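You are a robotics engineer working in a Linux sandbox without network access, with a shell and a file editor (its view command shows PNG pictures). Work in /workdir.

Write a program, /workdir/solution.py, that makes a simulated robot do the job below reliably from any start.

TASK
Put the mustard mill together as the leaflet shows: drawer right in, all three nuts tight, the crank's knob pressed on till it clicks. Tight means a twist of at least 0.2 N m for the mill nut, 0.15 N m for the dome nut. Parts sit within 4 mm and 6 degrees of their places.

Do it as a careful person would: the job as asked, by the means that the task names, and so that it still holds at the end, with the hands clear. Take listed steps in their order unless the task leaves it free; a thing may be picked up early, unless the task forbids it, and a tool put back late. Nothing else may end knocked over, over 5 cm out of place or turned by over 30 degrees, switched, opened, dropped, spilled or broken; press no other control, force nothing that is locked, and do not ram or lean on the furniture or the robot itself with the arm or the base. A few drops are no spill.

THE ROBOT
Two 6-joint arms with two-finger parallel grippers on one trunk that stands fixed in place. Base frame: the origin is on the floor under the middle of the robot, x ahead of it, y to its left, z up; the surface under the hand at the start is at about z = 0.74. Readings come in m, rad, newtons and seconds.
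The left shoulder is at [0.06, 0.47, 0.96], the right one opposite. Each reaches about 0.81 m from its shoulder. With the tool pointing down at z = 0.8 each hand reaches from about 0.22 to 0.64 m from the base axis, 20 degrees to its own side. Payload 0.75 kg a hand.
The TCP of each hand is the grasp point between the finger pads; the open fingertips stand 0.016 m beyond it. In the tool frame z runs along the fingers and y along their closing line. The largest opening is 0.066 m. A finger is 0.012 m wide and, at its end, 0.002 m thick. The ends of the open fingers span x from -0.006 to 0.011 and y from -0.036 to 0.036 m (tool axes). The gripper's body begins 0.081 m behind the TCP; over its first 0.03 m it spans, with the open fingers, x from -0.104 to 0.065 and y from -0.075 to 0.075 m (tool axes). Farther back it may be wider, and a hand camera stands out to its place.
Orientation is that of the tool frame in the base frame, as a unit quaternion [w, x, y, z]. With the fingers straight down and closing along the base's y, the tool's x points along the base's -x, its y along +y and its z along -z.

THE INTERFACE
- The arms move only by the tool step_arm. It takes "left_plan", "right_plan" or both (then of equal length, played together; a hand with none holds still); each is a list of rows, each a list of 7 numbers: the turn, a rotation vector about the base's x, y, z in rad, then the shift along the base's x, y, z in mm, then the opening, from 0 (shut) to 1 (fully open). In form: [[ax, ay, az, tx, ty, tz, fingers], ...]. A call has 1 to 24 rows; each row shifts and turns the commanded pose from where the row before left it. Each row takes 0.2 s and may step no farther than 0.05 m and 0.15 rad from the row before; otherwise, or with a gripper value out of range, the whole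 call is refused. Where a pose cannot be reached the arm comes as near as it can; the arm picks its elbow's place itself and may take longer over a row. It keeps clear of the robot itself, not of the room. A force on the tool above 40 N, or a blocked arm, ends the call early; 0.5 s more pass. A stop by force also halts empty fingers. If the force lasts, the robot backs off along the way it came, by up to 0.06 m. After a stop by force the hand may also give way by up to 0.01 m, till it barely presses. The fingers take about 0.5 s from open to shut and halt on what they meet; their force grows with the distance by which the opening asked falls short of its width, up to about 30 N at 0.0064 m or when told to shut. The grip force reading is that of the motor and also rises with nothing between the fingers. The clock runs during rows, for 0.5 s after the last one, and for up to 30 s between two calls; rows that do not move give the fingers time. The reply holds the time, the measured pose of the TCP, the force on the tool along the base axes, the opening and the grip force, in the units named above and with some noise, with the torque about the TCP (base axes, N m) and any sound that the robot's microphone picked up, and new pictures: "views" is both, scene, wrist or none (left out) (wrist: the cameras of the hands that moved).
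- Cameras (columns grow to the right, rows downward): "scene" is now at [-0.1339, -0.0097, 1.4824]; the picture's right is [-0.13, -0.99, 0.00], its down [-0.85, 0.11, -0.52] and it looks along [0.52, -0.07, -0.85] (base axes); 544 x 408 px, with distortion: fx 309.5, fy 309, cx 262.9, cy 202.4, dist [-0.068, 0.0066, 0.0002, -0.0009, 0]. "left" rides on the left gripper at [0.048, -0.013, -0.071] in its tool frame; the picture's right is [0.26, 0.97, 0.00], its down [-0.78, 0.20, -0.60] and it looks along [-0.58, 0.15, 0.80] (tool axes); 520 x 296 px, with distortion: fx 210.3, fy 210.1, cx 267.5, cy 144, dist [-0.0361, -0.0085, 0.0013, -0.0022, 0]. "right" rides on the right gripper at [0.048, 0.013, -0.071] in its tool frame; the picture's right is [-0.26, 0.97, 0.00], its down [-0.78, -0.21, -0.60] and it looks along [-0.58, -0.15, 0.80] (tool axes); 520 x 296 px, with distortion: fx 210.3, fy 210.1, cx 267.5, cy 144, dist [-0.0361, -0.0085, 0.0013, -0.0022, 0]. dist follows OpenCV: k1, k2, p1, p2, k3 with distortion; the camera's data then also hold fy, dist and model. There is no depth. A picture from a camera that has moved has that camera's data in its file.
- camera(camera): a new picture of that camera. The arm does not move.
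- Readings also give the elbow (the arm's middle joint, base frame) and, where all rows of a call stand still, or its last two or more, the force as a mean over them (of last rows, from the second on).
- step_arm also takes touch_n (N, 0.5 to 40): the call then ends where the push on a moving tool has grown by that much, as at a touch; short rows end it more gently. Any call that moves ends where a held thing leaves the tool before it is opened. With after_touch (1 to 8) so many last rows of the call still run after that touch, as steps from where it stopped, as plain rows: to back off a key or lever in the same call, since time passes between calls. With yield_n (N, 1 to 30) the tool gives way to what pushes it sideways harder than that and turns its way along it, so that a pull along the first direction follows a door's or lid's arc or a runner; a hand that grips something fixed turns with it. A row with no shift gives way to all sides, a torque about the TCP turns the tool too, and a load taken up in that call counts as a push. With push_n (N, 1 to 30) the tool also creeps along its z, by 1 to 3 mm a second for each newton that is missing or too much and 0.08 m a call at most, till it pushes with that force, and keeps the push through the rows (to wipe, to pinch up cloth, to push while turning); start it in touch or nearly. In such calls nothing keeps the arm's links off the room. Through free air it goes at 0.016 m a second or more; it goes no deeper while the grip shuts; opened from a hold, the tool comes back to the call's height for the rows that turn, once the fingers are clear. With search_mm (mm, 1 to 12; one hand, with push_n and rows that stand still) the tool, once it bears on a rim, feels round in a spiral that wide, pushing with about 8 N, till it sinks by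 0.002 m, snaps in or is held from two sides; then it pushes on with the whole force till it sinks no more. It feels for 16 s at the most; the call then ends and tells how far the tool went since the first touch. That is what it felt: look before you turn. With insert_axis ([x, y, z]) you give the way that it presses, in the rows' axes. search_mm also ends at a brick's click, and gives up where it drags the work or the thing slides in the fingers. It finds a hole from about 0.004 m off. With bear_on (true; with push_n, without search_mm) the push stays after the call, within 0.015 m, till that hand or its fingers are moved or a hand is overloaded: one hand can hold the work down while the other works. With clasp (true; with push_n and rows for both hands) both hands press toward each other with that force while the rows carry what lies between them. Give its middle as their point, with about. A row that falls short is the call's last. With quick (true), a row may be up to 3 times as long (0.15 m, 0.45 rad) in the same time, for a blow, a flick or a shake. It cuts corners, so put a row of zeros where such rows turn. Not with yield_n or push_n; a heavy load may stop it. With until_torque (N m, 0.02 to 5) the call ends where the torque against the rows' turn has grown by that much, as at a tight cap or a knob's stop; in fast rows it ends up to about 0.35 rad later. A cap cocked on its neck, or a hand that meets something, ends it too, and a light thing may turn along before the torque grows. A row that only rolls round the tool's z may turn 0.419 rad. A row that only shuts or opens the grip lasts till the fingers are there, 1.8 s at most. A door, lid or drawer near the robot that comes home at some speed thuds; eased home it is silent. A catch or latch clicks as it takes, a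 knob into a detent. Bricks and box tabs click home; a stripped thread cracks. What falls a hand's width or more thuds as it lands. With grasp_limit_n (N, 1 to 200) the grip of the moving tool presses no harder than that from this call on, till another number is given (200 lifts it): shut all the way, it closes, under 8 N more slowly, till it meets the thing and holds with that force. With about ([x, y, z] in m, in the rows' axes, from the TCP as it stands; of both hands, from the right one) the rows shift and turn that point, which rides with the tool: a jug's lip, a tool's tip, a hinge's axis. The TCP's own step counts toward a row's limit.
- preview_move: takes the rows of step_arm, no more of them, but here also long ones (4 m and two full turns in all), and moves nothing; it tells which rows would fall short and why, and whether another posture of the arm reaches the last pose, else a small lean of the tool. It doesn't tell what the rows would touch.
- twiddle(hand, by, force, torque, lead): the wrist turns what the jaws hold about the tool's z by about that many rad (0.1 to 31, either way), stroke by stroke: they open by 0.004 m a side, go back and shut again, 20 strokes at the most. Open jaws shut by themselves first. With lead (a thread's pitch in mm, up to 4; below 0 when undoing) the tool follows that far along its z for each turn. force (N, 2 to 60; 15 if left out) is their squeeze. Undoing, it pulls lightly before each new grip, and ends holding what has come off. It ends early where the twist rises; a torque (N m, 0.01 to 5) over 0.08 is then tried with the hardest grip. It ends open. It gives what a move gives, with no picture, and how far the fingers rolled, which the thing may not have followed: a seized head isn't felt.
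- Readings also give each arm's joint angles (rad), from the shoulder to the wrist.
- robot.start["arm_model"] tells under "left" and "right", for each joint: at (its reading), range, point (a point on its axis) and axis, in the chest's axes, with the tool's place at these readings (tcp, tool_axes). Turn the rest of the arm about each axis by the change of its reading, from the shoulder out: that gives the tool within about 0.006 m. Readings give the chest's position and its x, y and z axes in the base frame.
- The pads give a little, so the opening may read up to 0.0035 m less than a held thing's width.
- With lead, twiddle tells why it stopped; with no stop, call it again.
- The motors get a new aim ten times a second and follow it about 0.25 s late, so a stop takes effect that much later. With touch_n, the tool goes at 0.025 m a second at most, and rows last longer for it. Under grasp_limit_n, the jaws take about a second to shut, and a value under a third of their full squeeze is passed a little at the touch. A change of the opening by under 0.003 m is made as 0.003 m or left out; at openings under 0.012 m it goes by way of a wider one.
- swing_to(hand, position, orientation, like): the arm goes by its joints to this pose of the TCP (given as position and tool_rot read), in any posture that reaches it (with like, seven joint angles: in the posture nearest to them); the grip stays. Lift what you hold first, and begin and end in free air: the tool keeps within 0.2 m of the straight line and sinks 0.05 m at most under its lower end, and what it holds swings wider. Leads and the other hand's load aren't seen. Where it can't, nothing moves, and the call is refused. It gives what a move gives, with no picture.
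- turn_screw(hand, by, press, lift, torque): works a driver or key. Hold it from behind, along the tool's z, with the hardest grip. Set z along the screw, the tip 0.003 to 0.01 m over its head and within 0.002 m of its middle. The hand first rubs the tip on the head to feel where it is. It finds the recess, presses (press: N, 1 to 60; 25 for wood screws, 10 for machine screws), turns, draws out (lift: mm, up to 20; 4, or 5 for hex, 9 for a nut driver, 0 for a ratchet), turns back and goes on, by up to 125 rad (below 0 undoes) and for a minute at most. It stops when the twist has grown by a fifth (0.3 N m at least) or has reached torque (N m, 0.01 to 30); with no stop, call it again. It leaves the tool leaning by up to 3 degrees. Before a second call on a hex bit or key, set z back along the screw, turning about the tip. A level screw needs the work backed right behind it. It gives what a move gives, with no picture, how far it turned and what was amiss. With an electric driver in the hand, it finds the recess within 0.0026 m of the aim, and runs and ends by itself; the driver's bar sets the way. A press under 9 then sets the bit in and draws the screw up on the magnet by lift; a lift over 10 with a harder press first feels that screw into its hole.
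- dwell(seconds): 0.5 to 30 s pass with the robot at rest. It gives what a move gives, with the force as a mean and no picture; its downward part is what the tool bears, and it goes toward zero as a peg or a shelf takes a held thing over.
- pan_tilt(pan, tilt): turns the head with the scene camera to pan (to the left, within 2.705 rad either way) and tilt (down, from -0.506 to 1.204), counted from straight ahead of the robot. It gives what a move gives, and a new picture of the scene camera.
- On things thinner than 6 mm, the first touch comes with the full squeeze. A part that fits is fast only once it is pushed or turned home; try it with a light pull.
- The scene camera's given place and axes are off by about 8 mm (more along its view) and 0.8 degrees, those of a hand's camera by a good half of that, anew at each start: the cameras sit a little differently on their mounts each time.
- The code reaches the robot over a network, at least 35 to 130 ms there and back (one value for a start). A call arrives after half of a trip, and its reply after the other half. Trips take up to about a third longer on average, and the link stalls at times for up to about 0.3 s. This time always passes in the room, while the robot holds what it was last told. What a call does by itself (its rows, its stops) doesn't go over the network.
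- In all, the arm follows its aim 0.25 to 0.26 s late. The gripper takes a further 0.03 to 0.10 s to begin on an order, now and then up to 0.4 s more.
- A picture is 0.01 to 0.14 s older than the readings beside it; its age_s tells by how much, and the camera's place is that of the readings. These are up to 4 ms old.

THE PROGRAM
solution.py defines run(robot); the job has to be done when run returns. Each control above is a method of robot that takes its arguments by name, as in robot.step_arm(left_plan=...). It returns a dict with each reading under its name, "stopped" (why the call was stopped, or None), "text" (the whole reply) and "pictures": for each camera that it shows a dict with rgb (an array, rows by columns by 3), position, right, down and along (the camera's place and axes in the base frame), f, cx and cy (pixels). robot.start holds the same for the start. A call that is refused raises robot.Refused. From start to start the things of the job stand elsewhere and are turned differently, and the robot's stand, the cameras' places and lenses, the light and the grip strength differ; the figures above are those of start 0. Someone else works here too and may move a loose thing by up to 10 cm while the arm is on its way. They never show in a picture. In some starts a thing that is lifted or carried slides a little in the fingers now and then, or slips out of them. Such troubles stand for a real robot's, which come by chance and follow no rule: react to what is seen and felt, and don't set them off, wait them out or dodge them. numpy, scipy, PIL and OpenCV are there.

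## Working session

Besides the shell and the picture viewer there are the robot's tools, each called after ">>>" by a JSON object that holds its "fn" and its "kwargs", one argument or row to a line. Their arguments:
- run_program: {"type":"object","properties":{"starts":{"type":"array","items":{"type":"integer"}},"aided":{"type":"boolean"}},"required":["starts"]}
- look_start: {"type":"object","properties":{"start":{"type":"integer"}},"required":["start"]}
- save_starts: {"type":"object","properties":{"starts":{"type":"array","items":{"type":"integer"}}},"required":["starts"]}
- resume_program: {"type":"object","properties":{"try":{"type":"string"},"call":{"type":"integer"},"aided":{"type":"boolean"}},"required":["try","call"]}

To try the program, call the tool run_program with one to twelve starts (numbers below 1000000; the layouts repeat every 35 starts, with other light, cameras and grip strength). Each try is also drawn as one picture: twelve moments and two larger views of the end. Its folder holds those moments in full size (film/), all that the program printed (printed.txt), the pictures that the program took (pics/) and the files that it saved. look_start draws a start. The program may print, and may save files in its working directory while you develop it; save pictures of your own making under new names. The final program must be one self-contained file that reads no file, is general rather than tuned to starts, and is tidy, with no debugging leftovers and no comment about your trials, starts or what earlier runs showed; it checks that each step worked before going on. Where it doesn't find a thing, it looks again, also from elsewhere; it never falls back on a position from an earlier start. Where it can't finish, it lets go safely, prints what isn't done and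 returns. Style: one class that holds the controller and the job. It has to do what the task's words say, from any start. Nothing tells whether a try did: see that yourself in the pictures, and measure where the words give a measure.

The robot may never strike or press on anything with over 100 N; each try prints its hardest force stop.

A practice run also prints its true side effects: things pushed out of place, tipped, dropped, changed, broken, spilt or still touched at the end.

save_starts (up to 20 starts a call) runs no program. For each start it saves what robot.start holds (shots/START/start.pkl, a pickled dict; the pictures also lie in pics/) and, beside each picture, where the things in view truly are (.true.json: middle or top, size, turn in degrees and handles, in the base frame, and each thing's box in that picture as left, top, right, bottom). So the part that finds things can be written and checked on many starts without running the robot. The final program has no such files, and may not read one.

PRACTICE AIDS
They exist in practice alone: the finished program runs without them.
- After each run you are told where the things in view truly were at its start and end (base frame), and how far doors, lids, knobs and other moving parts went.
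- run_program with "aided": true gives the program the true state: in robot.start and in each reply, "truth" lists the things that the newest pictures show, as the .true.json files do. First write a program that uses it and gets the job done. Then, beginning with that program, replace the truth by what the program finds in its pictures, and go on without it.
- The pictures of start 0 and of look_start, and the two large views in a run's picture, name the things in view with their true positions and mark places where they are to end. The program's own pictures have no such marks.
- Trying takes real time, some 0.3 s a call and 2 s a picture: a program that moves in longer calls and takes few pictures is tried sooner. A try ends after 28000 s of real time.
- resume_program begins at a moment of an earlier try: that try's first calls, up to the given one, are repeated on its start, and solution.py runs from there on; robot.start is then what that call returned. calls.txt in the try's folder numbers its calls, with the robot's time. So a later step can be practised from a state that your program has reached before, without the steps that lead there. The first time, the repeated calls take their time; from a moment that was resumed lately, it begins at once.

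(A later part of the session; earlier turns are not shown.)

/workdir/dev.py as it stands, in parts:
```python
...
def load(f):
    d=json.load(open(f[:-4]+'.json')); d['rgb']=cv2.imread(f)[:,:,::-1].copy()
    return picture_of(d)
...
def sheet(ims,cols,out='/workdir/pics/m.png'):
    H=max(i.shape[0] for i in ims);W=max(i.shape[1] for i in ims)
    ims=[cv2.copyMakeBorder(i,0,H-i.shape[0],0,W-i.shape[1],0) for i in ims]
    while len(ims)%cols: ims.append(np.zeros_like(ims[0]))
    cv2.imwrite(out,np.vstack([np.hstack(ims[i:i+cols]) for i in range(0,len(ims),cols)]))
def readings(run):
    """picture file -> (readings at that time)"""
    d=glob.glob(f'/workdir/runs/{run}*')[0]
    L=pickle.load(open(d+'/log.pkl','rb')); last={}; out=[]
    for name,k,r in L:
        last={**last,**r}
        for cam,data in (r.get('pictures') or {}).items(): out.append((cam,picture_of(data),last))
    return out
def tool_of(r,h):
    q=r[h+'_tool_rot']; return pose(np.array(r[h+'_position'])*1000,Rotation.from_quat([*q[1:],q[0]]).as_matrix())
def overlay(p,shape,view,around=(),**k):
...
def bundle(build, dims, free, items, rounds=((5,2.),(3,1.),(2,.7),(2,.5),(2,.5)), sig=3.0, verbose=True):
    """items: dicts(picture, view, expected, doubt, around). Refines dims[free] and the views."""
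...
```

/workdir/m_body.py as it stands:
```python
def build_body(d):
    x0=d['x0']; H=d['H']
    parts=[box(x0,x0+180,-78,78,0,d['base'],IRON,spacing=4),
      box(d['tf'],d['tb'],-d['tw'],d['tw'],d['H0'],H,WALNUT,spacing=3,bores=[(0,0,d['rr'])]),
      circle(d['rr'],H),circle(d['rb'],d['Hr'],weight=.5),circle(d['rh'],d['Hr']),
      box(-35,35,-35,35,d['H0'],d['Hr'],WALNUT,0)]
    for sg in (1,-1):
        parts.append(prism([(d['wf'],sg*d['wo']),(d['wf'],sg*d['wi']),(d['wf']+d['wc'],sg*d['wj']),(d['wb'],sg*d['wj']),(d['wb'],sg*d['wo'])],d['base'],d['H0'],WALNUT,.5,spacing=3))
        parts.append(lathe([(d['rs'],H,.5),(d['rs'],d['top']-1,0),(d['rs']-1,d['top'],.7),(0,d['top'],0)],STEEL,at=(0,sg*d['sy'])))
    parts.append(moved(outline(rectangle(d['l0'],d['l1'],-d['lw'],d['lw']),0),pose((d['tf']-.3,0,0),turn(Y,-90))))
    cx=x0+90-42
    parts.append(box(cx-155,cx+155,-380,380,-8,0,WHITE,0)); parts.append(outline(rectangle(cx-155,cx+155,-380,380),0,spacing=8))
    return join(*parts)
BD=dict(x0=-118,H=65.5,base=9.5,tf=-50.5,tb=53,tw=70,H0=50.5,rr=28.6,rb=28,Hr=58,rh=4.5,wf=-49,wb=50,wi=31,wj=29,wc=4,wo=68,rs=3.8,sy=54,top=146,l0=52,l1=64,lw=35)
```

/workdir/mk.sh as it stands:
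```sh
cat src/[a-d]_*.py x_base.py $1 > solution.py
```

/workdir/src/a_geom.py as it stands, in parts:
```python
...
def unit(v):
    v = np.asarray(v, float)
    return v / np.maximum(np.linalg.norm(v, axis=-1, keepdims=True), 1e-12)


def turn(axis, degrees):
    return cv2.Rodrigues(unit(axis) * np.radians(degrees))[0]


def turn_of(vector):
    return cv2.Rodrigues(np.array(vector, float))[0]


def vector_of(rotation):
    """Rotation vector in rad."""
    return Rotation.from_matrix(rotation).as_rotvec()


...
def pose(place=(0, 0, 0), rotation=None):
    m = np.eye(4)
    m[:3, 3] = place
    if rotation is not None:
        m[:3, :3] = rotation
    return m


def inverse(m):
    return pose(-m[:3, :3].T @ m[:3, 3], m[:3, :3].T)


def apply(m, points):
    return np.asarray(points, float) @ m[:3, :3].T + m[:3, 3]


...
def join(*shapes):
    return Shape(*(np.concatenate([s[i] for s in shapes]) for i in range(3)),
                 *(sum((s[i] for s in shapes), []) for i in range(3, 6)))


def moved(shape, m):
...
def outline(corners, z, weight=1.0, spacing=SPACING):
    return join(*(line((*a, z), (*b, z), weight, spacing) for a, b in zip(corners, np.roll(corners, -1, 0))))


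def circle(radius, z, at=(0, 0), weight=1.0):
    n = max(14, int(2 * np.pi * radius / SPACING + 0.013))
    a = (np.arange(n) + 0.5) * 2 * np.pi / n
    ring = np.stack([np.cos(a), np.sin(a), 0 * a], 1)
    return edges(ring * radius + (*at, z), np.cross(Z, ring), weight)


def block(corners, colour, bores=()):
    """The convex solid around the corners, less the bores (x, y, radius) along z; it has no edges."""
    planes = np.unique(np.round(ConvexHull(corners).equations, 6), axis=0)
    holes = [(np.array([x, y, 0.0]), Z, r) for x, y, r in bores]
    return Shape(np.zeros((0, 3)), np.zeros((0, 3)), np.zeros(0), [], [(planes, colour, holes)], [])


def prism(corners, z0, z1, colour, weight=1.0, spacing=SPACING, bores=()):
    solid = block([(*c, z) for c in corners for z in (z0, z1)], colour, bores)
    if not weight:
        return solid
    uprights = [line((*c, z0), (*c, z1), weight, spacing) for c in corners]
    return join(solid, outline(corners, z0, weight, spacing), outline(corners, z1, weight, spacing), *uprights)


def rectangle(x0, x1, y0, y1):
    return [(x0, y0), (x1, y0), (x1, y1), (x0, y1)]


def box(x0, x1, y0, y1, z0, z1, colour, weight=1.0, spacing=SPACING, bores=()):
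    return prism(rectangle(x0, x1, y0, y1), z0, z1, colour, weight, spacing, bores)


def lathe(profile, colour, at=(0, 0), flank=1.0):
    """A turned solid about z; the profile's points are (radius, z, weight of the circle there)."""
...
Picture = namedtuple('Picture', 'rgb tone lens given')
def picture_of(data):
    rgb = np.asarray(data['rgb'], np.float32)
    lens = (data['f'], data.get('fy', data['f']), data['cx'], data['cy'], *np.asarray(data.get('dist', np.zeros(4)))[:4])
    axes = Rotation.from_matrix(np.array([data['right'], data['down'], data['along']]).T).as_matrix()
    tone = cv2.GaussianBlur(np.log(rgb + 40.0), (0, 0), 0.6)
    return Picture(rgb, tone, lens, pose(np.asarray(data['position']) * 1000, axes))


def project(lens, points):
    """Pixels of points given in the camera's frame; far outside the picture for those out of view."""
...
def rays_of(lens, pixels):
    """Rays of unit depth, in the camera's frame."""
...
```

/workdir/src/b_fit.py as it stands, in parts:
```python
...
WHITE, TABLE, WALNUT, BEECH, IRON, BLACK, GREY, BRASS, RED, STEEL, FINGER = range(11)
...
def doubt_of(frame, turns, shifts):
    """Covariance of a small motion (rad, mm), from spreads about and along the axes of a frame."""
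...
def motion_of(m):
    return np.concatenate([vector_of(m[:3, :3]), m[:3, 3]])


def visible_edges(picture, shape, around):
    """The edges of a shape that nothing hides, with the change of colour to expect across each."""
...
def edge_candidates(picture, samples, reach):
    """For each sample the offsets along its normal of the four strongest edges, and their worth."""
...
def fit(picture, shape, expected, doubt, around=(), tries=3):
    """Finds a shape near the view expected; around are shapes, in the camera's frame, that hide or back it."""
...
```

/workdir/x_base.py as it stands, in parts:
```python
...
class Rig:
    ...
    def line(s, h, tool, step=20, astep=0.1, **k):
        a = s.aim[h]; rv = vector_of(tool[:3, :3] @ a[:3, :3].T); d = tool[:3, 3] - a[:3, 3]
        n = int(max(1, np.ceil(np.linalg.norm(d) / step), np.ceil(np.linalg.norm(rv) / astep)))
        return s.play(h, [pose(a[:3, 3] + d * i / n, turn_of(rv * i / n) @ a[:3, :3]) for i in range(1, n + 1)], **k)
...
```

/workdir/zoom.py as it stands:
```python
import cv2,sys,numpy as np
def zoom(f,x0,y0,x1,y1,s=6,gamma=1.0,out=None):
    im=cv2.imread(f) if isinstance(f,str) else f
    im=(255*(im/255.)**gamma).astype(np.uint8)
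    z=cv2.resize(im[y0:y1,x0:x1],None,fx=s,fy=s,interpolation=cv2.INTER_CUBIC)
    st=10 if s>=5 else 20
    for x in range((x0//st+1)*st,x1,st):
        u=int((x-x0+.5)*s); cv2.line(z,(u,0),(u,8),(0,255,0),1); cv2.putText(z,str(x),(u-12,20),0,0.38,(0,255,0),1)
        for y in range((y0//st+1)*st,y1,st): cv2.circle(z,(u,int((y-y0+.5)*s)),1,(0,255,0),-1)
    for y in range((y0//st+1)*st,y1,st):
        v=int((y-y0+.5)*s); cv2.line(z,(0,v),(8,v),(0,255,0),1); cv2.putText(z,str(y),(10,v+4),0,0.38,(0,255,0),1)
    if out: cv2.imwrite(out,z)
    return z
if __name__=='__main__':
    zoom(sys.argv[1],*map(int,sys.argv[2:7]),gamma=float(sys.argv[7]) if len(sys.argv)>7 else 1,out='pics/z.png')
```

```bash
cd /workdir && cat runs/011*/printed.txt | head -20; cat > t_f.py <<'EOF'
exec(open('dev.py').read())
from zoom import zoom
L=[l for l in readings('011_start4') if l[0]=='right'][1:6]
ims=[]
for h,p,r in (L[4],L[2],L[0]):
    print(r['right_gripper_width'], r.get('tag'))
    ims.append(zoom(p.rgb[:,:,::-1].astype(np.uint8),0,40,520,296,s=3,gamma=0.45))
cv2.imwrite('pics/m.png',np.vstack(ims))
EOF
python3 t_f.py
```

```text
0.0659 fingers
0.033 fingers
0.0 fingers
```

View /workdir/pics/m.png

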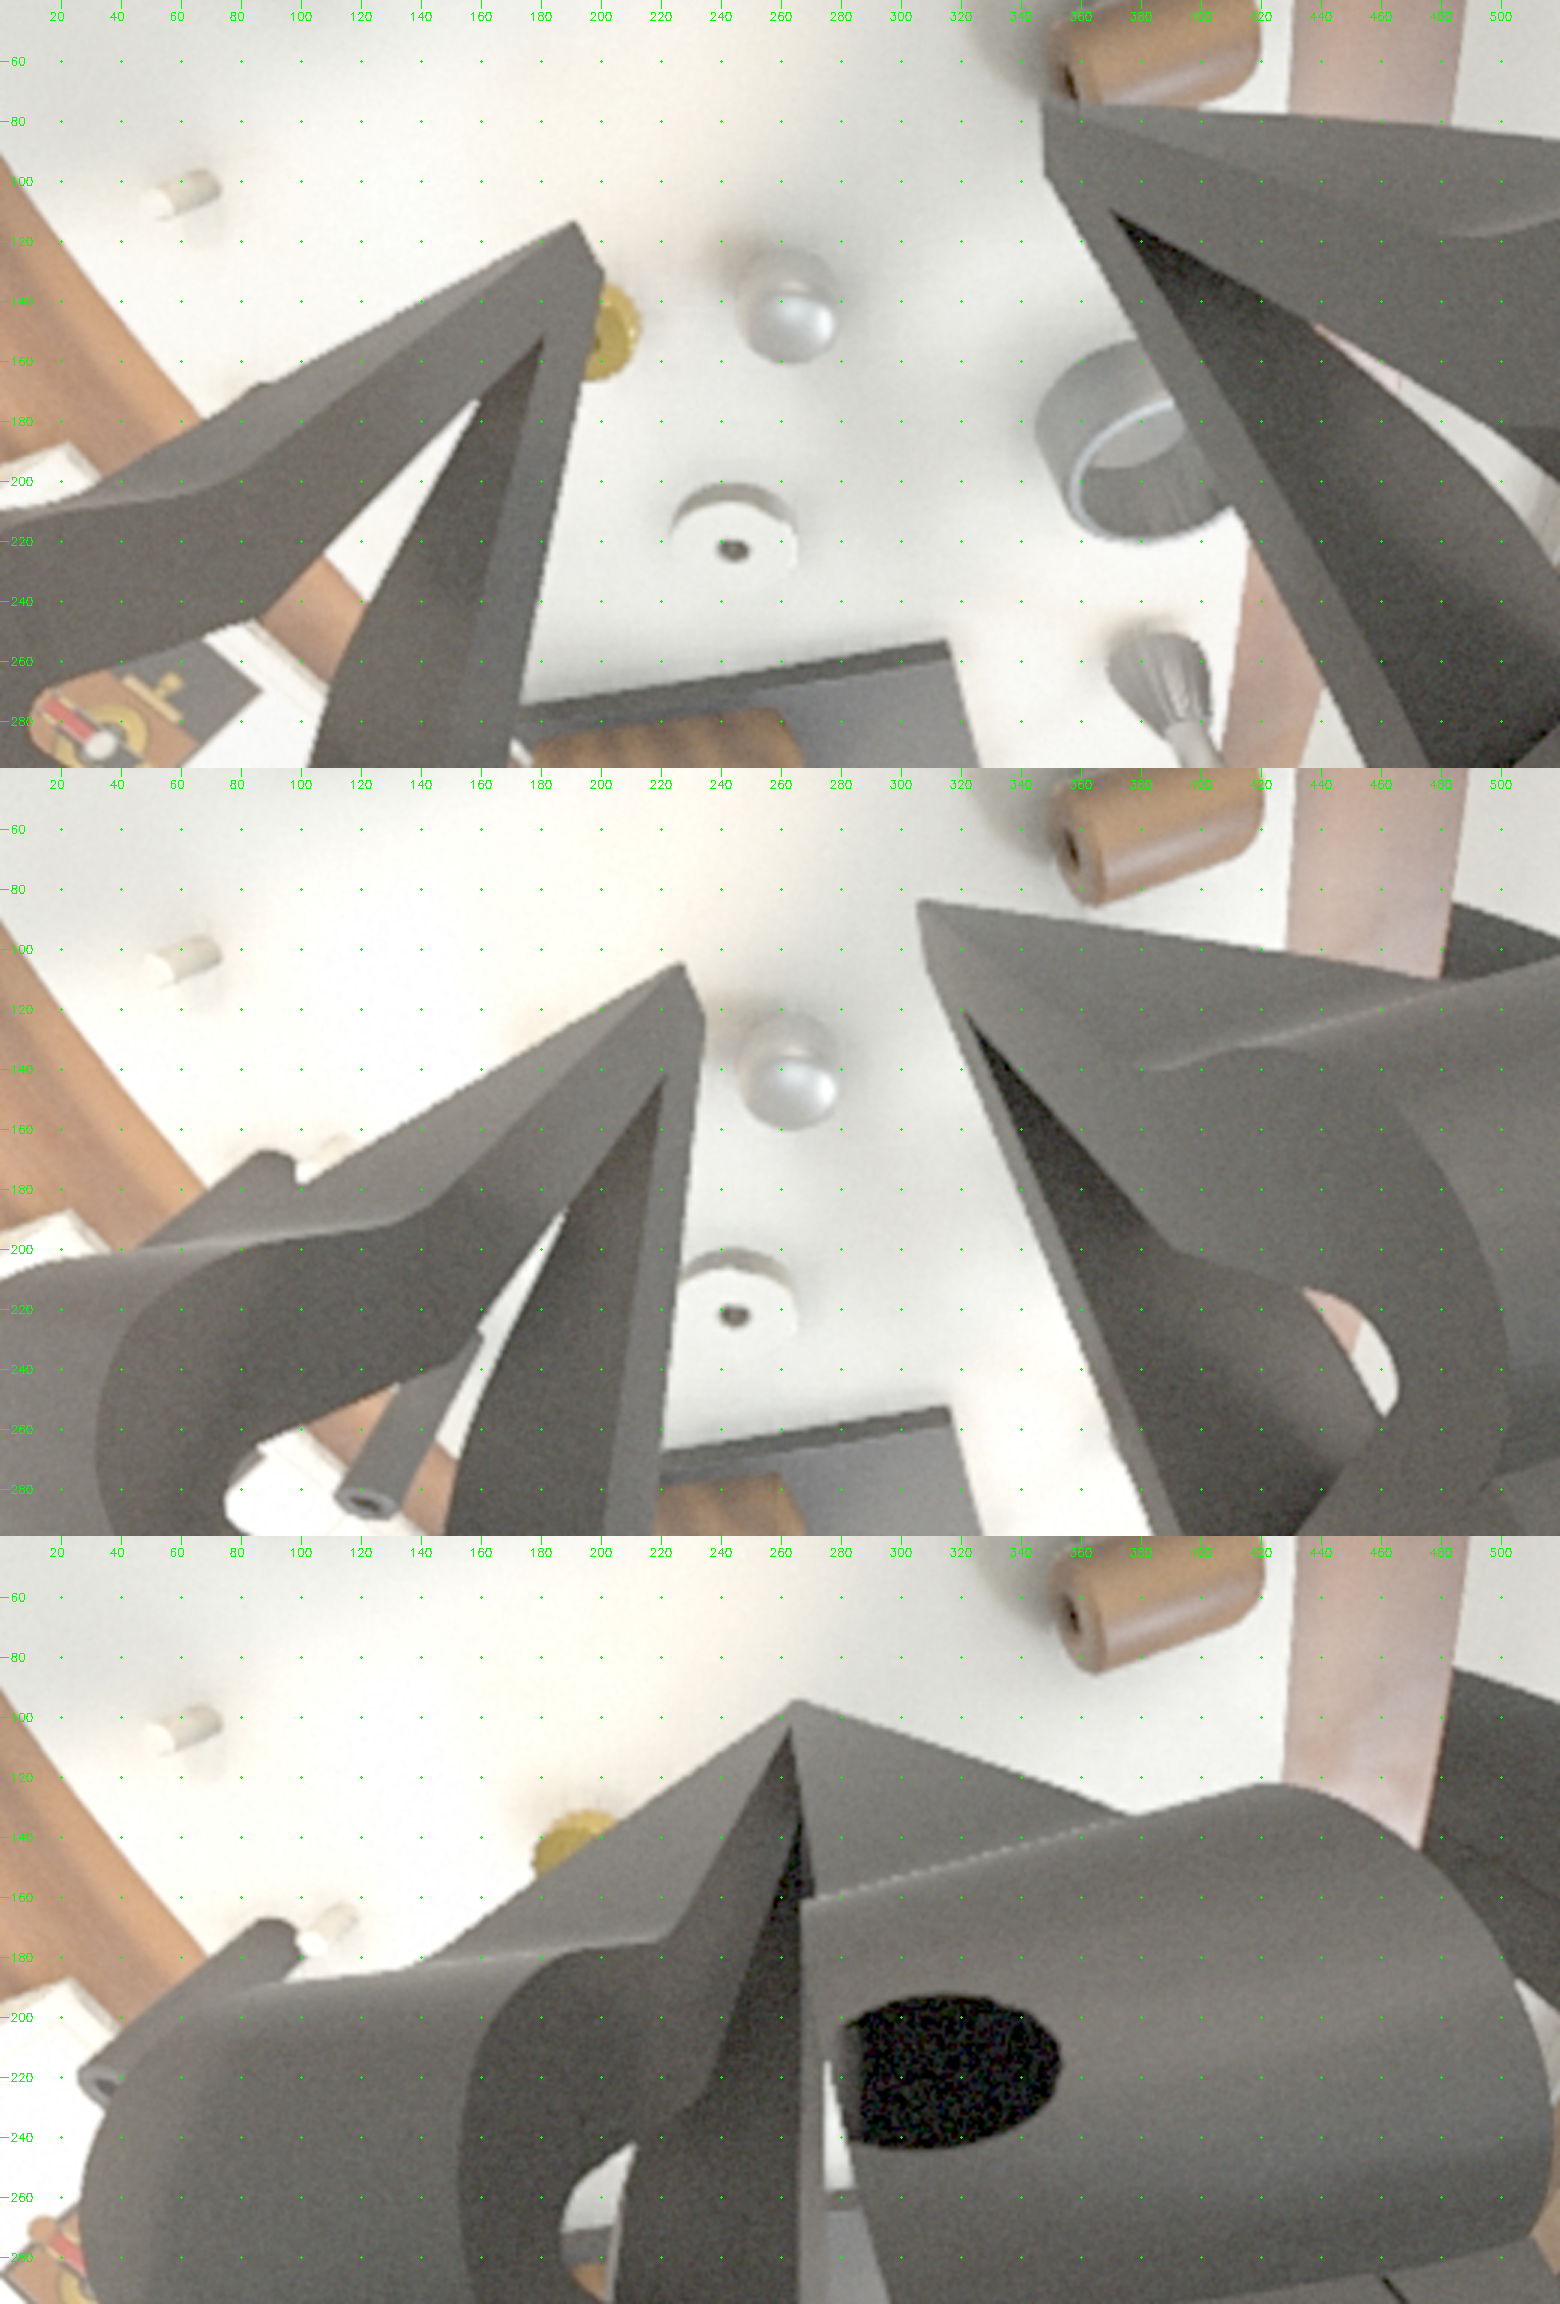

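```bash
cd /workdir && cat > t_f.py <<'EOF'
exec(open('dev.py').read())
def fingers(d,w,colour=BLACK):
    out=[]
    for sg in (1,-1):
        P=lambda x,y,z:(x,sg*(w/2+d['y0']+y),z)
        A,B,A2,B2=P(d['xa'],0,d['zt']),P(d['xb'],0,d['zt']),P(d['xa'],d['t0'],d['zt']),P(d['xb'],d['t0'],d['zt'])
        C,E,D=P(d['xc'],d['tc'],-40),P(d['xe'],d['ye'],-40),P(d['xd'],d['yd'],-70)
        out+=[block([A,B,A2,B2,C,E,D,P(d['xd'],22,-70)],colour),line(A,B,spacing=1.1),line(A2,C,spacing=1.9),line(B,D,spacing=2.9)]
        k=[P(d['xk']+9*np.cos(a),y,d['zk']+9*np.sin(a)) for a in np.arange(8)*np.pi/4 for y in (2,23)]
        out.append(block(k,FINGER))
    return join(*out)
groups=[]
for run in ('011_start2','011_start4','011_start7','011_start20'):
    L=readings(run)
    for h in ('right','left'):
        l=[(p,r) for hh,p,r in L if hh==h][1:6]
        T=inverse(l[0][0].given)@tool_of(l[0][1],h)
        groups.append(dict(h=h,T=T,pics=[(p,r[h+'_gripper_width']*1000) for p,r in l],m=np.zeros(6)))
        print(run,h,inverse(T)[:3,3],np.degrees(vector_of(inverse(T)[:3,:3])),[w for p,w in groups[-1]['pics']])
# first guess from hand-read pixels
g=groups[2]; lens=g['pics'][0][0].lens
obs=[(66,-1,0,(191.5,113)),(66,-1,1,(201,131)),(66,1,0,(347,73.5)),(66,1,1,(348,99)),(33,-1,0,(227,104)),(33,-1,1,(234.5,124)),(33,1,0,(306,84)),(33,1,1,(308,106)),(0,1,0,(265,94))]
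f=lambda v:np.concatenate([project(lens,apply(g['T'],(v[i],sg*w/2+v[3],v[2])))-px for w,sg,i,px in obs])
s=least_squares(f,[11,-6,16,0]); print(s.x,np.abs(s.fun).max())
xa,xb,zt,dy=s.x
def dist(a,b,px):
    r=rays_of(lens,px); n=unit(np.cross(apply(g['T'],a),apply(g['T'],b))); return 210*unit(r)@n
o=[(66,-1,(70,177)),(66,1,(519,86)),(33,-1,(102,178)),(33,1,(478,109)),(0,-1,(145,179)),(0,1,(378,133))]
s=least_squares(lambda v:[dist((xa,dy+sg*(w/2+.5),zt),(v[0],dy+sg*(w/2+v[1]),-40),px) for w,sg,px in o],[25,20]); print('C',s.x,s.fun)
o=[(66,-1,(173,275)),(66,1,(455,295)),(33,-1,(220,267)),(33,1,(383,295))]
s=least_squares(lambda v:[dist((xb,dy+sg*(w/2),zt),(v[0],dy+sg*(w/2+v[1]),-70),px) for w,sg,px in o],[-25,0]); print('D',s.x,s.fun)
EOF
python3 t_f.py
```

```text
011_start2 right [ 47.95  13.22 -71.12] [-25.57 -33.26 100.84] [0.0, 16.1, 32.9, 49.0, 66.0]
011_start2 left [ 48.42 -13.33 -72.39] [-31.26 -24.07  72.45] [0.0, 16.1, 32.9, 49.0, 66.0]
011_start4 right [ 48.09  12.39 -71.24] [-25.67 -33.32 100.79] [0.0, 16.0, 33.0, 48.9, 65.9]
011_start4 left [ 48.63 -12.7  -72.39] [-31.2  -23.97  72.27] [0.0, 16.0, 33.0, 48.9, 65.9]
011_start7 right [ 47.89  12.63 -70.97] [-25.59 -33.32 100.81] [0.0, 16.1, 33.099999999999994, 49.0, 66.0]
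011_start7 left [ 48.31 -12.36 -71.98] [-31.29 -23.93  72.47] [0.0, 16.1, 33.099999999999994, 49.0, 66.0]
011_start20 right [ 47.95  13.22 -71.12] [-25.57 -33.26 100.84] [0.0, 16.1, 32.9, 49.0, 66.0]
011_start20 left [ 48.42 -13.33 -72.39] [-31.26 -24.07  72.45] [0.0, 16.1, 32.9, 49.0, 66.0]
[14.92  4.78  9.44  2.52] 1.3613032132109169
C [24.72 21.37] [ 0.49 -0.26 -0.46 -1.43 -1.59  0.05]
D [-24.67   7.8 ] [-0.36 -0.13  0.42  0.2 ]
```

```bash
cd /workdir && sed -i "s#d=glob.glob(f'/workdir/runs/{run}\*')\[0\]#d=sorted(glob.glob(f'/workdir/runs/{run}*'))[0]#" dev.py && sed -i '/^# first guess/,$d' t_f.py && sed -i '/print(run,h/d' t_f.py && cat >> t_f.py <<'EOF'
d=dict(xa=11,xb=0.9,zt=16,y0=0,t0=.5,xc=20.8,tc=19,xe=20.8,ye=0,xd=-27,yd=7,xk=27,zk=-50)
d.update(xc=19.5,xd=-27)
for g in groups:
    ex=g['T']; db=doubt_of(inverse(pose((0,0,0))),0.5,4.5)
    p,w=g['pics'][4]
    f=fit(p,fingers(d,w),ex,db); g['view']=f.view; g['db']=db
    print(g['h'],f.match,f.count,(inverse(f.view))[:3,3]-inverse(ex)[:3,3])
free=['xa','xb','zt','y0','t0','xc','tc','xd','yd']
for it,(reach,sc) in enumerate(((6,3),(4,1.5),(3,1),(2,.6),(2,.5))):
    data=[]
    for gi,g in enumerate(groups):
        for p,w in g['pics'][1:]:
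            sh=moved(fingers(d,w),g['view']); s=visible_edges(p,sh,())
            idx=cKDTree(sh.points).query(s.points)[1]
            pl,wo=edge_candidates(p,s,reach); be=wo**2*np.exp(-.5*(pl/sc)**2); k=be.argmax(1); ok=(be.max(1)>.1)
            tgt=s.pixels+s.normals*pl[np.arange(len(k)),k][:,None]
            data.append((gi,p,w,idx[ok],tgt[ok],s.normals[ok],len(sh.points)))
    Jn=[[(fingers({**d,k:d[k]+1e-5},D[2]).points-fingers(d,D[2]).points)[D[3]]/1e-5 for k in free] for D in data]
    P0=[fingers(d,D[2]).points[D[3]] for D in data]
    def views(v): return [pose(m[3:],turn_of(m[:3]))@g['T'] for g,m in zip(groups,v[len(free):].reshape(-1,6))]
    def res(v):
        V=views(v); out=[]
        for D,J,P in zip(data,Jn,P0):
            Q=P+np.tensordot(v[:len(free)],np.array(J),1)
            out.append(((project(D[1].lens,apply(V[D[0]],Q))-D[4])*D[5]).sum(1)/1.0)
        m=v[len(free):].reshape(-1,6)
        return np.concatenate(out+[(m[:,:3]/np.radians(.4)).ravel(),(m[:,3:]/3).ravel(),v[:len(free)]/30])
    v0=np.concatenate([np.zeros(len(free))]+[motion_of(g['view']@inverse(g['T'])) for g in groups])
    s=least_squares(res,v0,loss='soft_l1',f_scale=1.0)
    for k,x in zip(free,s.x): d[k]+=x
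    for g,V in zip(groups,views(s.x)): g['view']=V
    print(np.sqrt(np.mean(s.fun**2)),{k:round(d[k],2) for k in free})
for g in groups: print(g['h'],(inverse(g['view']))[:3,3]-inverse(g['T'])[:3,3],np.degrees(vector_of((g['view']@inverse(g['T']))[:3,:3])))
sheet([overlay(p,fingers(d,w),g['view'],s=1.2,gamma=.5) for g in groups[2:4] for p,w in g['pics'][1::3]],2)
EOF
python3 t_f.py
```

```text
right 0.5330517535799861 146.1751244712607 [2.34 3.3  7.14]
left 0.5761858067413667 147.05364873001975 [ 0.2   4.47 -2.43]
right 0.5069950449415314 150.08947025144755 [-5.03 -1.44  3.17]
left 0.6638936845427013 146.90613641127203 [ 0.1   4.62 -2.02]
right 0.6180858820322207 145.8135478475857 [1.7  1.63 1.1 ]
left 0.645310236939518 145.4417340421756 [-1.35 -2.71 -1.73]
right 0.570556418870153 147.08916736022366 [ 0.13 -2.8  -0.38]
left 0.6384282622571964 146.9703640155292 [ 2.58  3.02 -0.82]
1.5451089873989825 {'xa': np.float64(9.43), 'xb': np.float64(-0.09), 'zt': np.float64(15.48), 'y0': np.float64(0.61), 't0': np.float64(0.65), 'xc': np.float64(20.96), 'tc': np.float64(21.44), 'xd': np.float64(-28.08), 'yd': np.float64(7.15)}
0.9467100177199377 {'xa': np.float64(9.69), 'xb': np.float64(0.06), 'zt': np.float64(14.54), 'y0': np.float64(0.46), 't0': np.float64(1.01), 'xc': np.float64(21.61), 'tc': np.float64(21.53), 'xd': np.float64(-28.7), 'yd': np.float64(7.62)}
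0.7370454962854529 {'xa': np.float64(9.88), 'xb': np.float64(0.14), 'zt': np.float64(14.14), 'y0': np.float64(0.38), 't0': np.float64(1.03), 'xc': np.float64(21.48), 'tc': np.float64(22.19), 'xd': np.float64(-29.22), 'yd': np.float64(7.89)}
0.6113304008620535 {'xa': np.float64(10.01), 'xb': np.float64(0.25), 'zt': np.float64(13.61), 'y0': np.float64(0.24), 't0': np.float64(1.29), 'xc': np.float64(21.31), 'tc': np.float64(22.82), 'xd': np.float64(-29.4), 'yd': np.float64(8.1)}
0.5814020290131804 {'xa': np.float64(10.03), 'xb': np.float64(0.32), 'zt': np.float64(13.23), 'y0': np.float64(0.17), 't0': np.float64(1.54), 'xc': np.float64(21.1), 'tc': np.float64(23.4), 'xd': np.float64(-29.57), 'yd': np.float64(8.24)}
right [ 8.91  3.48 13.57] [8.05 0.28 0.61]
left [ 0.84  3.04 -1.36] [-0.02  0.64 -0.92]
right [-3.77 -1.99  3.19] [ 0.47  0.14 -0.18]
left [ 0.37  2.71 -1.37] [-0.12 -0.45 -0.39]
right [0.19 3.29 4.41] [-0.18  1.23 -1.16]
left [-0.95 -4.05 -0.8 ] [ 0.08 -0.14  0.29]
right [ 0.59 -0.85 -3.72] [-0.06 -0.16  0.32]
left [ 2.4   2.69 -3.13] [-0.26  0.4  -0.44]
```

View /workdir/pics/m.png

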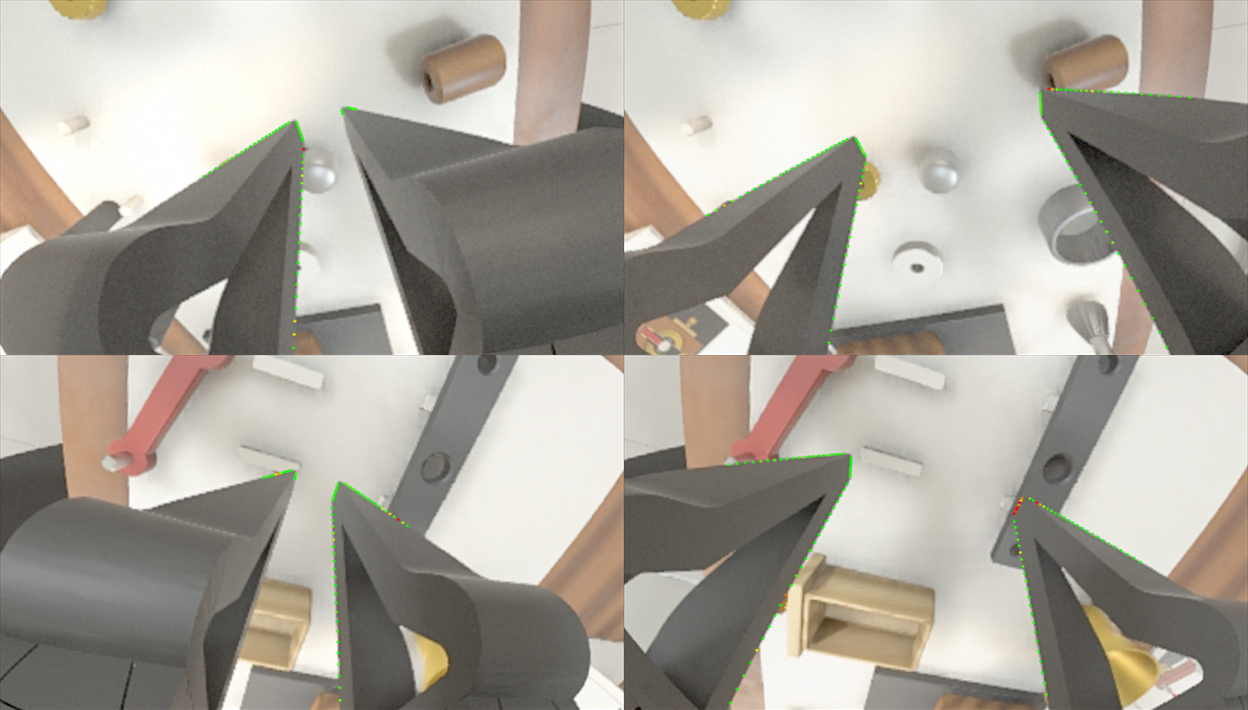

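```bash
cd /workdir && python3 - <<'EOF'
s=open('t_f.py').read()
s=s.replace("d.update(xc=19.5,xd=-27)","d.update(xa=10,xb=0.3,zt=14,y0=.2,t0=1.3,xc=21.2,tc=22.5,xd=-29.4,yd=8,ye=4,xk=22,zk=-52)")
s=s.replace("    print(g['h'],f.match,f.count,(inverse(f.view))[:3,3]-inverse(ex)[:3,3])\n","")
s=s.replace("((6,3),(4,1.5),(3,1),(2,.6),(2,.5))","((4,1.5),(3,1),(2,.6),(2,.5),(2,.5),(2,.5))").replace("round(d[k],2)","round(float(d[k]),2)").replace("loss='soft_l1',f_scale=1.0","loss='soft_l1',f_scale=1.0,x_scale='jac'")
s+='''
out={'left':[],'right':[]}
for st in range(38):
    S=pickle.load(open(f'shots/{st}/start.pkl','rb'))
    for h in out:
        p=picture_of(S['pictures'][h]); T=inverse(p.given)@tool_of(S,h)
        f=fit(p,fingers(d,S[h+'_gripper_width']*1000),T,doubt_of(np.eye(4),.4,4))
        if f.match>.6: out[h].append([*(inverse(f.view)[:3,3]-inverse(T)[:3,3]),*np.degrees(vector_of((f.view@inverse(T))[:3,:3])),*(apply(inverse(T)@f.view,(5,0,14))-(5,0,14)),*inverse(T)[:3,3]])
for h in out: print(h,len(out[h]),np.mean(out[h],0),np.std(out[h],0),sep='\\n')
'''
open('t_f.py','w').write(s)
EOF
python3 t_f.py
```

```text
0.7890623570295073 {'xa': 10.19, 'xb': 0.29, 'zt': 13.65, 'y0': 0.21, 't0': 0.87, 'xc': 21.21, 'tc': 23.6, 'xd': -29.27, 'yd': 8.01}
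0.6013144394165992 {'xa': 10.33, 'xb': 0.34, 'zt': 13.29, 'y0': 0.2, 't0': 0.51, 'xc': 20.94, 'tc': 24.23, 'xd': -29.33, 'yd': 8.09}
0.4186920201779164 {'xa': 10.29, 'xb': 0.34, 'zt': 13.1, 'y0': 0.11, 't0': 0.81, 'xc': 20.81, 'tc': 24.65, 'xd': -29.68, 'yd': 8.28}
0.36499882286932644 {'xa': 10.21, 'xb': 0.31, 'zt': 13.02, 'y0': 0.09, 't0': 0.99, 'xc': 20.81, 'tc': 24.61, 'xd': -29.6, 'yd': 8.28}
0.34818388134889783 {'xa': 10.13, 'xb': 0.28, 'zt': 12.94, 'y0': 0.08, 't0': 1.19, 'xc': 20.76, 'tc': 24.63, 'xd': -29.62, 'yd': 8.31}
0.34305276812116586 {'xa': 10.07, 'xb': 0.29, 'zt': 12.93, 'y0': 0.07, 't0': 1.32, 'xc': 20.7, 'tc': 24.78, 'xd': -29.8, 'yd': 8.37}
right [-4.74 -2.46  9.09] [-0.33  0.15 -0.02]
left [-1.15 -2.96  2.91] [ 0.07 -0.47  0.8 ]
right [-3.83 -2.1   3.3 ] [ 0.53  0.07 -0.17]
left [ 0.32  2.78 -1.14] [-0.02 -0.4  -0.38]
right [ 3.77 -2.44 -2.92] [ 0.13 -0.14  0.57]
left [-1.07 -4.09 -0.65] [ 0.13 -0.18  0.3 ]
right [ 0.07 -1.64 -1.53] [ 0.06 -0.17  0.62]
left [ 2.14  2.78 -2.97] [-0.32  0.42 -0.41]
left
38
[  1.12   0.49  -0.68   0.15  -0.22  -0.1   -1.02  -0.93   0.8   48.01 -12.69 -72.  ]
[3.03 3.59 3.07 0.26 0.54 0.46 3.05 3.27 3.07 0.45 0.22 0.64]
right
38
[  0.45  -0.25  -1.77   0.13  -0.23   0.04  -0.19  -0.07   1.87  48.02  12.71 -71.03]
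[3.05 3.69 3.74 0.22 0.53 0.45 3.02 3.36 3.75 0.26 0.26 0.24]
```

```bash
cd /workdir && cat >> t_f.py <<'EOF'
g=groups[2]; C=inverse(g['view']); lens=g['pics'][0][0].lens
def onface(px,w,sg,off=0):
    r=C[:3,:3]@rays_of(lens,px); o=C[:3,3]
    t=least_squares(lambda t:sg*(o+t*r)[1]-(w/2+off+0.1*(13-(o+t*r)[2])),[50.]).x[0]
    P=o+t*r; return P-(0.6,sg*w/2,-1.3)
for w,sg,pxs in ((33,-1,[(135,190),(80,205),(55,214),(40,233),(32,265),(38,295)]),(0,-1,[(225,174),(190,177),(168,192),(155,230),(154,290)]),(33,1,[(385,140),(420,133),(460,145),(490,185),(502,240)]),(66,-1,[(180,152),(85,246)])):
    for px in pxs: print(w,sg,px,onface(px,w,sg))
for sg,pxs in ((-1,[(90,188),(50,205),(27,270)]),(1,[(420,122),(470,142),(505,185),(517,250)])):
    for off in (16,20): print(sg,off,[onface(px,0,sg,off) for px in pxs])
EOF
sed -i 's/for st in range(38)/for st in range(1)/' t_f.py; python3 t_f.py | tail -22
```

```text
33 -1 (135, 190) [ 20.45  -5.47 -40.45]
33 -1 (80, 205) [ 26.53  -6.26 -48.26]
33 -1 (55, 214) [ 28.34  -6.54 -51.06]
33 -1 (40, 233) [ 28.15  -6.81 -53.77]
33 -1 (32, 265) [ 26.37  -7.13 -57.05]
33 -1 (38, 295) [ 23.46  -7.38 -59.47]
0 -1 (225, 174) [ 17.56  -5.2  -37.67]
0 -1 (190, 177) [ 25.48  -6.   -45.65]
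0 -1 (168, 192) [ 27.6   -6.43 -50.02]
0 -1 (155, 230) [ 26.57  -6.87 -54.37]
0 -1 (154, 290) [ 22.88  -7.33 -58.97]
33 1 (385, 140) [ 22.27   5.67 -42.45]
33 1 (420, 133) [ 27.73   6.29 -48.64]
33 1 (460, 145) [ 29.63   6.76 -53.29]
33 1 (490, 185) [ 28.34   7.1  -56.73]
33 1 (502, 240) [ 24.92   7.38 -59.48]
66 -1 (180, 152) [ 3.42 -1.91 -4.84]
66 -1 (85, 246) [ 11.58  -5.95 -45.24]
-1 16 [array([ 27.37, -22.01, -45.85]), array([ 29.85, -22.51, -50.81]), array([ 26.75, -23.22, -57.89])]
-1 20 [array([ 25.47, -25.77, -43.43]), array([ 28.24, -26.33, -48.97]), array([ 24.78, -27.12, -56.87])]
1 16 [array([ 29.47,  22.33, -48.99]), array([ 30.95,  22.87, -54.45]), array([ 29.8 ,  23.22, -57.93]), array([ 26.14,  23.52, -60.9 ])]
1 20 [array([ 25.36,  25.82, -43.87]), array([ 27.27,  26.52, -50.92]), array([ 25.79,  26.97, -55.4 ]), array([ 21.06,  27.35, -59.23])]
```

```bash
cd /workdir && cat > src/c0_hand.py <<'EOF'


# ---------------------------------------------------------------- the gripper, in the tool's frame

def fingers(width, colour=FINGER, grow=0.0):
    """Both fingers at this opening, with the edges that the hand's camera sees against the board."""
    parts = []
    for side in (1, -1):
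        def at(x, y, z, out=(0, 0, 0)):
            return x + grow * out[0], side * (width / 2 + y + grow * out[1]), z + grow * out[2]
        wedge = [at(x, y, z, (dx, dy, dz)) for x, z, dx, dz, inner, outer in
                 ((9.5, 14.2, 1, 1, 0.1, 1.5), (-0.3, 14.2, -1, 1, 0.1, 1.5), (20.1, -38.7, 1, 0, 5.3, 24.9),
                  (-30.4, -68.7, -1, 0, 8.5, 24.9), (20.0, -80.0, 1, 0, 9.5, 24.9)) for y, dy in ((inner, -1), (outer, 1))]
        knuckle = [at(x, y, z, (0.5, dy / 2, 0)) for x, z in ((19, -39), (26.7, -46), (29, -52), (27.5, -57), (20, -64))
                   for y, dy in ((5.8, -1), (25, 1))]
        parts += [block(wedge, colour), block(knuckle, FINGER), line(wedge[0], wedge[2], spacing=1.1),
                  line(wedge[1], wedge[5]), line(wedge[2], wedge[6], spacing=3)]
    return join(*parts)
EOF
sed -i 's#src/\[a-d\]_\*.py#src/[a-d]*_*.py#' dev.py mk.sh
cat > t_k.py <<'EOF'
exec(open('dev.py').read()); exec(open('m_body.py').read())
def mount_of(L,h):
    l=[(p,r) for hh,p,r in L if hh==h][1:6]
    T=inverse(l[0][0].given)@tool_of(l[0][1],h); db=doubt_of(np.eye(4),.45,3.5); V=T
    for p,r in l[:0:-1]:
        f=fit(p,fingers(r[h+'_gripper_width']*1000,BLACK),V,db); V,db=f.view,f.doubt
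    return T,V
def axis_of(r):
    b=[o for o in r['truth'] if o['name']=='mill body'][0]; return np.array([b['centre'][0]*1000+28,b['centre'][1]*1000,748])
if __name__=='__main__':
    items=[]; body=build_body(BD)
    for run in ('011_start2','011_start4','011_start7','011_start20'):
        L=readings(run); W=pose(axis_of(L[0][2]))
        for h in ('right','left'):
            T,V=mount_of(L,h); print(run,h,inverse(V)[:3,3]-inverse(T)[:3,3])
            for hh,p,r in L:
                if hh!=h or r.get('tag')!='body': continue
                ex=V@inverse(tool_of(r,h))@W; ar=[moved(fingers(66,grow=1),V)]; db=doubt_of(V,3,7)
                f=fit(p,body,ex,db,ar,tries=5)
                items.append(dict(picture=p,view=f.view,expected=ex,doubt=db,around=ar,r={k:v for k,v in r.items() if k!='pictures'},h=h,run=run,V=V,T=T,W=W,f=f))
            print(np.array([it['f'].match for it in items if it['run']==run and it['h']==h]))
    pickle.dump([{**it,'picture':tuple(it['picture']),'around':None,'f':tuple(it['f'])} for it in items],open('body_items.pkl','wb'))
    sheet([overlay(it['picture'],body,it['view'],it['around'],s=1,flip=True,label=f"{it['f'].match:.2f}") for it in items[32:64:3]][:9],3)
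EOF
time python3 t_k.py
```

```text
011_start2 right [-3.25 -3.7   4.83]
[0.85 0.82 0.83 0.64 0.74 0.72 0.8  0.79 0.83 0.78 0.8  0.74 0.83 0.79 0.81 0.71]
011_start2 left [ 1.25  0.22 -3.48]
[0.68 0.66 0.59 0.66 0.63 0.64 0.66 0.63 0.64 0.64 0.66 0.69 0.59 0.63 0.6  0.64]
011_start4 right [-4.35 -2.05  4.43]
[0.66 0.67 0.67 0.67 0.67 0.75 0.75 0.7  0.7  0.77 0.7  0.71 0.67 0.74 0.74 0.71]
011_start4 left [-0.22  2.72  0.09]
[0.71 0.73 0.72 0.76 0.73 0.73 0.74 0.68 0.69 0.71 0.74 0.7  0.7  0.69 0.68 0.68]
011_start7 right [ 3.33 -3.01 -1.52]
[0.67 0.66 0.71 0.74 0.72 0.75 0.78 0.78 0.78 0.69 0.81 0.76 0.66 0.75 0.73 0.71]
011_start7 left [-1.61 -4.2   0.48]
[0.73 0.71 0.73 0.74 0.76 0.73 0.7  0.67 0.69 0.71 0.7  0.78 0.69 0.69 0.76 0.7 ]
011_start20 right [ 1.71  0.93 -7.1 ]
[0.76 0.85 0.85 0.81 0.81 0.8  0.73 0.8  0.75 0.76 0.78 0.85 0.79 0.77 0.86 0.78]
011_start20 left [ 1.82  2.65 -2.01]
[0.69 0.65 0.7  0.67 0.7  0.66 0.72 0.65 0.69 0.71 0.66 0.68 0.66 0.75 0.66 0.63]
real	0m18.318s
user	0m16.800s
sys	0m1.556s
```

View /workdir/pics/m.png

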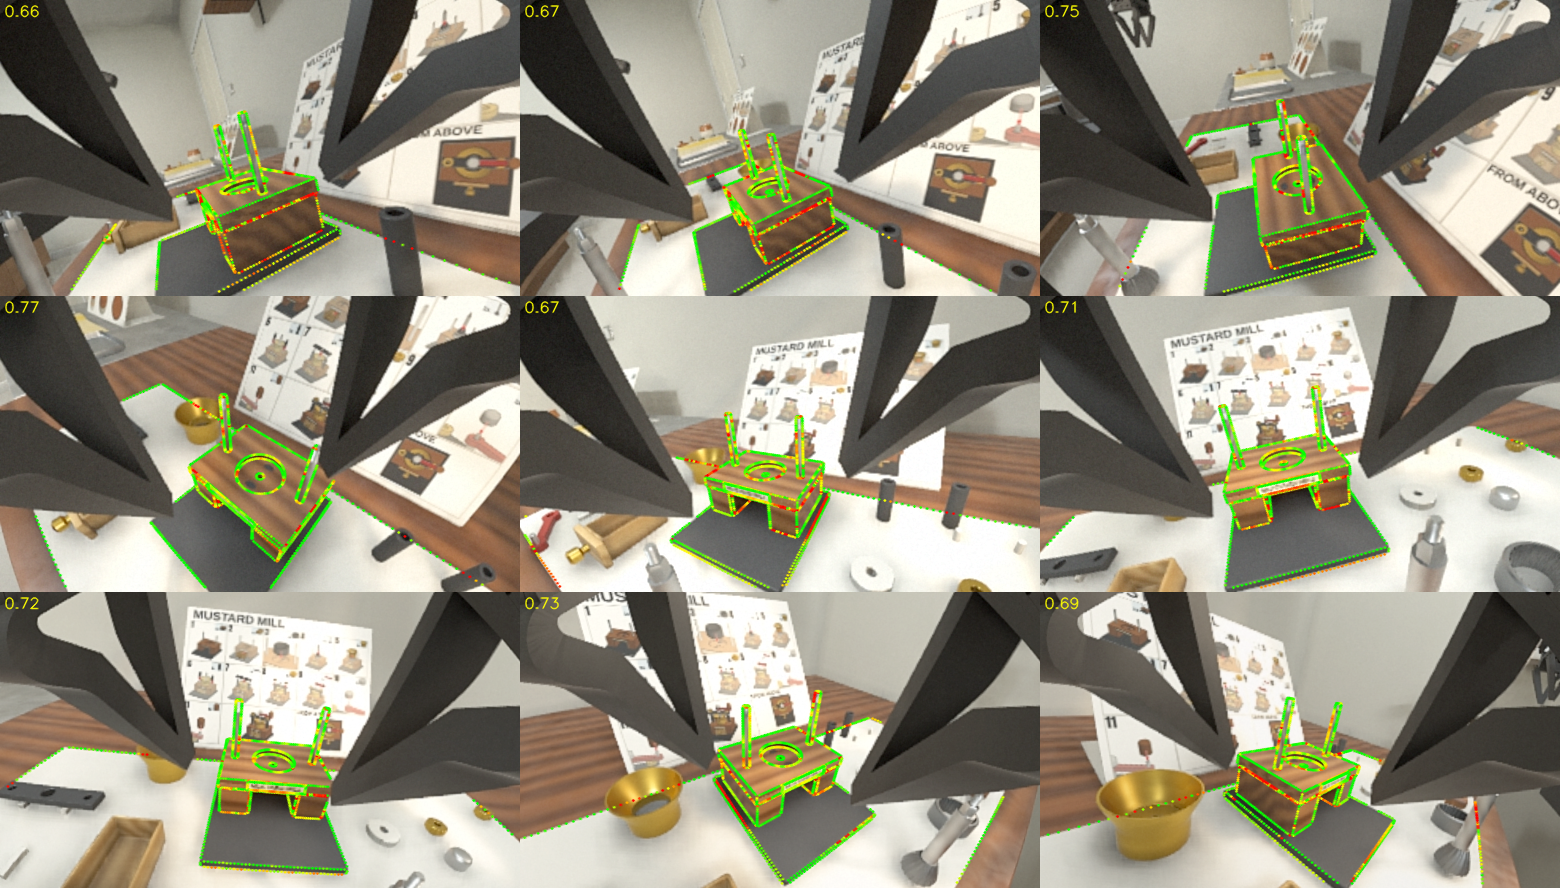

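```bash
cd /workdir && cat > m_body.py <<'EOF'
def build_body(d):
    x0=d['x0']; H=d['H']
    parts=[box(x0,d['x1'],-d['bw'],d['bw'],0,d['base'],IRON,spacing=4),
      box(d['tf'],d['tb'],-d['tw'],d['tw'],d['H0'],H,WALNUT,spacing=3,bores=[(0,0,d['rr'])]),
      circle(d['rr'],H),circle(d['rb'],d['Hr'],weight=.5),circle(d['rh'],d['Hr']),
      box(-35,35,-35,35,d['H0'],d['Hr'],WALNUT,0)]
    for sg in (1,-1):
        parts.append(prism([(d['wf'],sg*d['wo']),(d['wf'],sg*d['wi']),(d['wf']+d['wc'],sg*d['wj']),(d['wb'],sg*d['wj']),(d['wb'],sg*d['wo'])],d['base'],d['H0'],WALNUT,.5,spacing=3))
        parts.append(lathe([(d['rs'],H,.5),(d['rs'],d['top']-1,0),(d['rs']-1,d['top'],.7),(0,d['top'],0)],STEEL,at=(0,sg*d['sy'])))
    parts.append(moved(outline(rectangle(d['l0'],d['l1'],-d['lw'],d['lw']),0),pose((d['tf']-.3,0,0),turn(Y,-90))))
    cx=d['cx']
    parts.append(box(cx-155,cx+155,-380,380,-8,0,WHITE,1,spacing=8)); parts.append(box(cx-195,cx+300,-480,480,-20,-8,TABLE,0))
    return join(*parts)
BD=dict(x0=-118,x1=62,bw=78,cx=-70,H=65.5,base=9.5,tf=-50.5,tb=53,tw=70,H0=50.5,rr=28.6,rb=28,Hr=58,rh=4.5,wf=-49,wb=50,wi=31,wj=29,wc=4,wo=68,rs=3.8,sy=54,top=146,l0=52,l1=64,lw=35)
EOF
cat > t_b.py <<'EOF'
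exec(open('dev.py').read()); exec(open('m_body.py').read())
items=pickle.load(open('body_items.pkl','rb'))
for it in items: it['picture']=Picture(*it['picture']); it['around']=[moved(fingers(66,grow=2),it['V'])]
d=bundle(build_body,BD,list(BD),items[::2],rounds=((3,1.),(2,.7),(2,.5),(2,.5),(2,.5)))
d=bundle(build_body,d,list(BD),items[1::2],rounds=((3,1.),(2,.7),(2,.5),(2,.5),(2,.5)))
best=sorted(items,key=lambda it:it['view'][2,3])
sheet([overlay(it['picture'],build_body(d),it['view'],it['around'],s=3,crop=(140,0,400,240),flip=True) for it in best[:4]],2)
EOF
time python3 t_b.py
```

```text
x0=-118.45(0.06) x1=61.95(0.08) bw=77.88(0.04) cx=-70.45(0.07) H=64.37(0.05) base=7.90(0.05) tf=-50.54(0.03) tb=53.01(0.05) tw=70.33(0.04) H0=47.67(0.06) rr=28.18(0.03) rb=29.83(0.13) Hr=56.58(0.09) rh=3.94(0.07) wf=-49.94(0.06) wb=50.65(0.11) wi=31.79(0.13) wj=28.98(0.13) wc=4.42(0.22) wo=68.05(0.06) rs=3.88(0.01) sy=54.64(0.03) top=144.82(0.07) l0=48.45(0.09) l1=62.61(0.08) lw=36.04(0.10)
match [0.86 0.85 0.76 0.8  0.81 0.8  0.81 0.82 0.75 0.68 0.68 0.73 0.73 0.73 0.65 0.68 0.72 0.73 0.73 0.8  0.73 0.76 0.75 0.79 0.8  0.81 0.75 0.77 0.75 0.8  0.75 0.7  0.72 0.76 0.74 0.8  0.79 0.82 0.74
 0.78 0.8  0.79 0.78 0.73 0.73 0.76 0.76 0.78 0.77 0.86 0.81 0.74 0.77 0.8  0.81 0.82 0.74 0.74 0.73 0.79 0.77 0.74 0.74 0.71]
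x0=-118.39(0.06) x1=62.12(0.08) bw=78.06(0.04) cx=-70.12(0.08) H=64.35(0.05) base=7.83(0.05) tf=-50.54(0.03) tb=53.14(0.05) tw=70.52(0.04) H0=47.74(0.06) rr=28.14(0.03) rb=30.14(0.10) Hr=56.46(0.09) rh=3.84(0.07) wf=-49.96(0.06) wb=50.84(0.10) wi=31.97(0.12) wj=29.37(0.13) wc=5.44(0.28) wo=68.13(0.06) rs=3.95(0.01) sy=54.75(0.03) top=144.88(0.07) l0=48.41(0.09) l1=62.39(0.08) lw=35.97(0.10)
match [0.8  0.72 0.79 0.8  0.79 0.79 0.78 0.79 0.73 0.72 0.73 0.71 0.72 0.76 0.7  0.71 0.72 0.73 0.8  0.73 0.78 0.73 0.78 0.82 0.81 0.81 0.77 0.74 0.76 0.76 0.74 0.72 0.71 0.79 0.78 0.81 0.74 0.77 0.79
 0.8  0.8  0.78 0.74 0.74 0.76 0.81 0.76 0.75 0.81 0.79 0.78 0.8  0.77 0.86 0.79 0.77 0.73 0.75 0.71 0.73 0.78 0.76 0.78 0.69]
real	0m11.161s
user	0m11.051s
sys	0m0.328s
```

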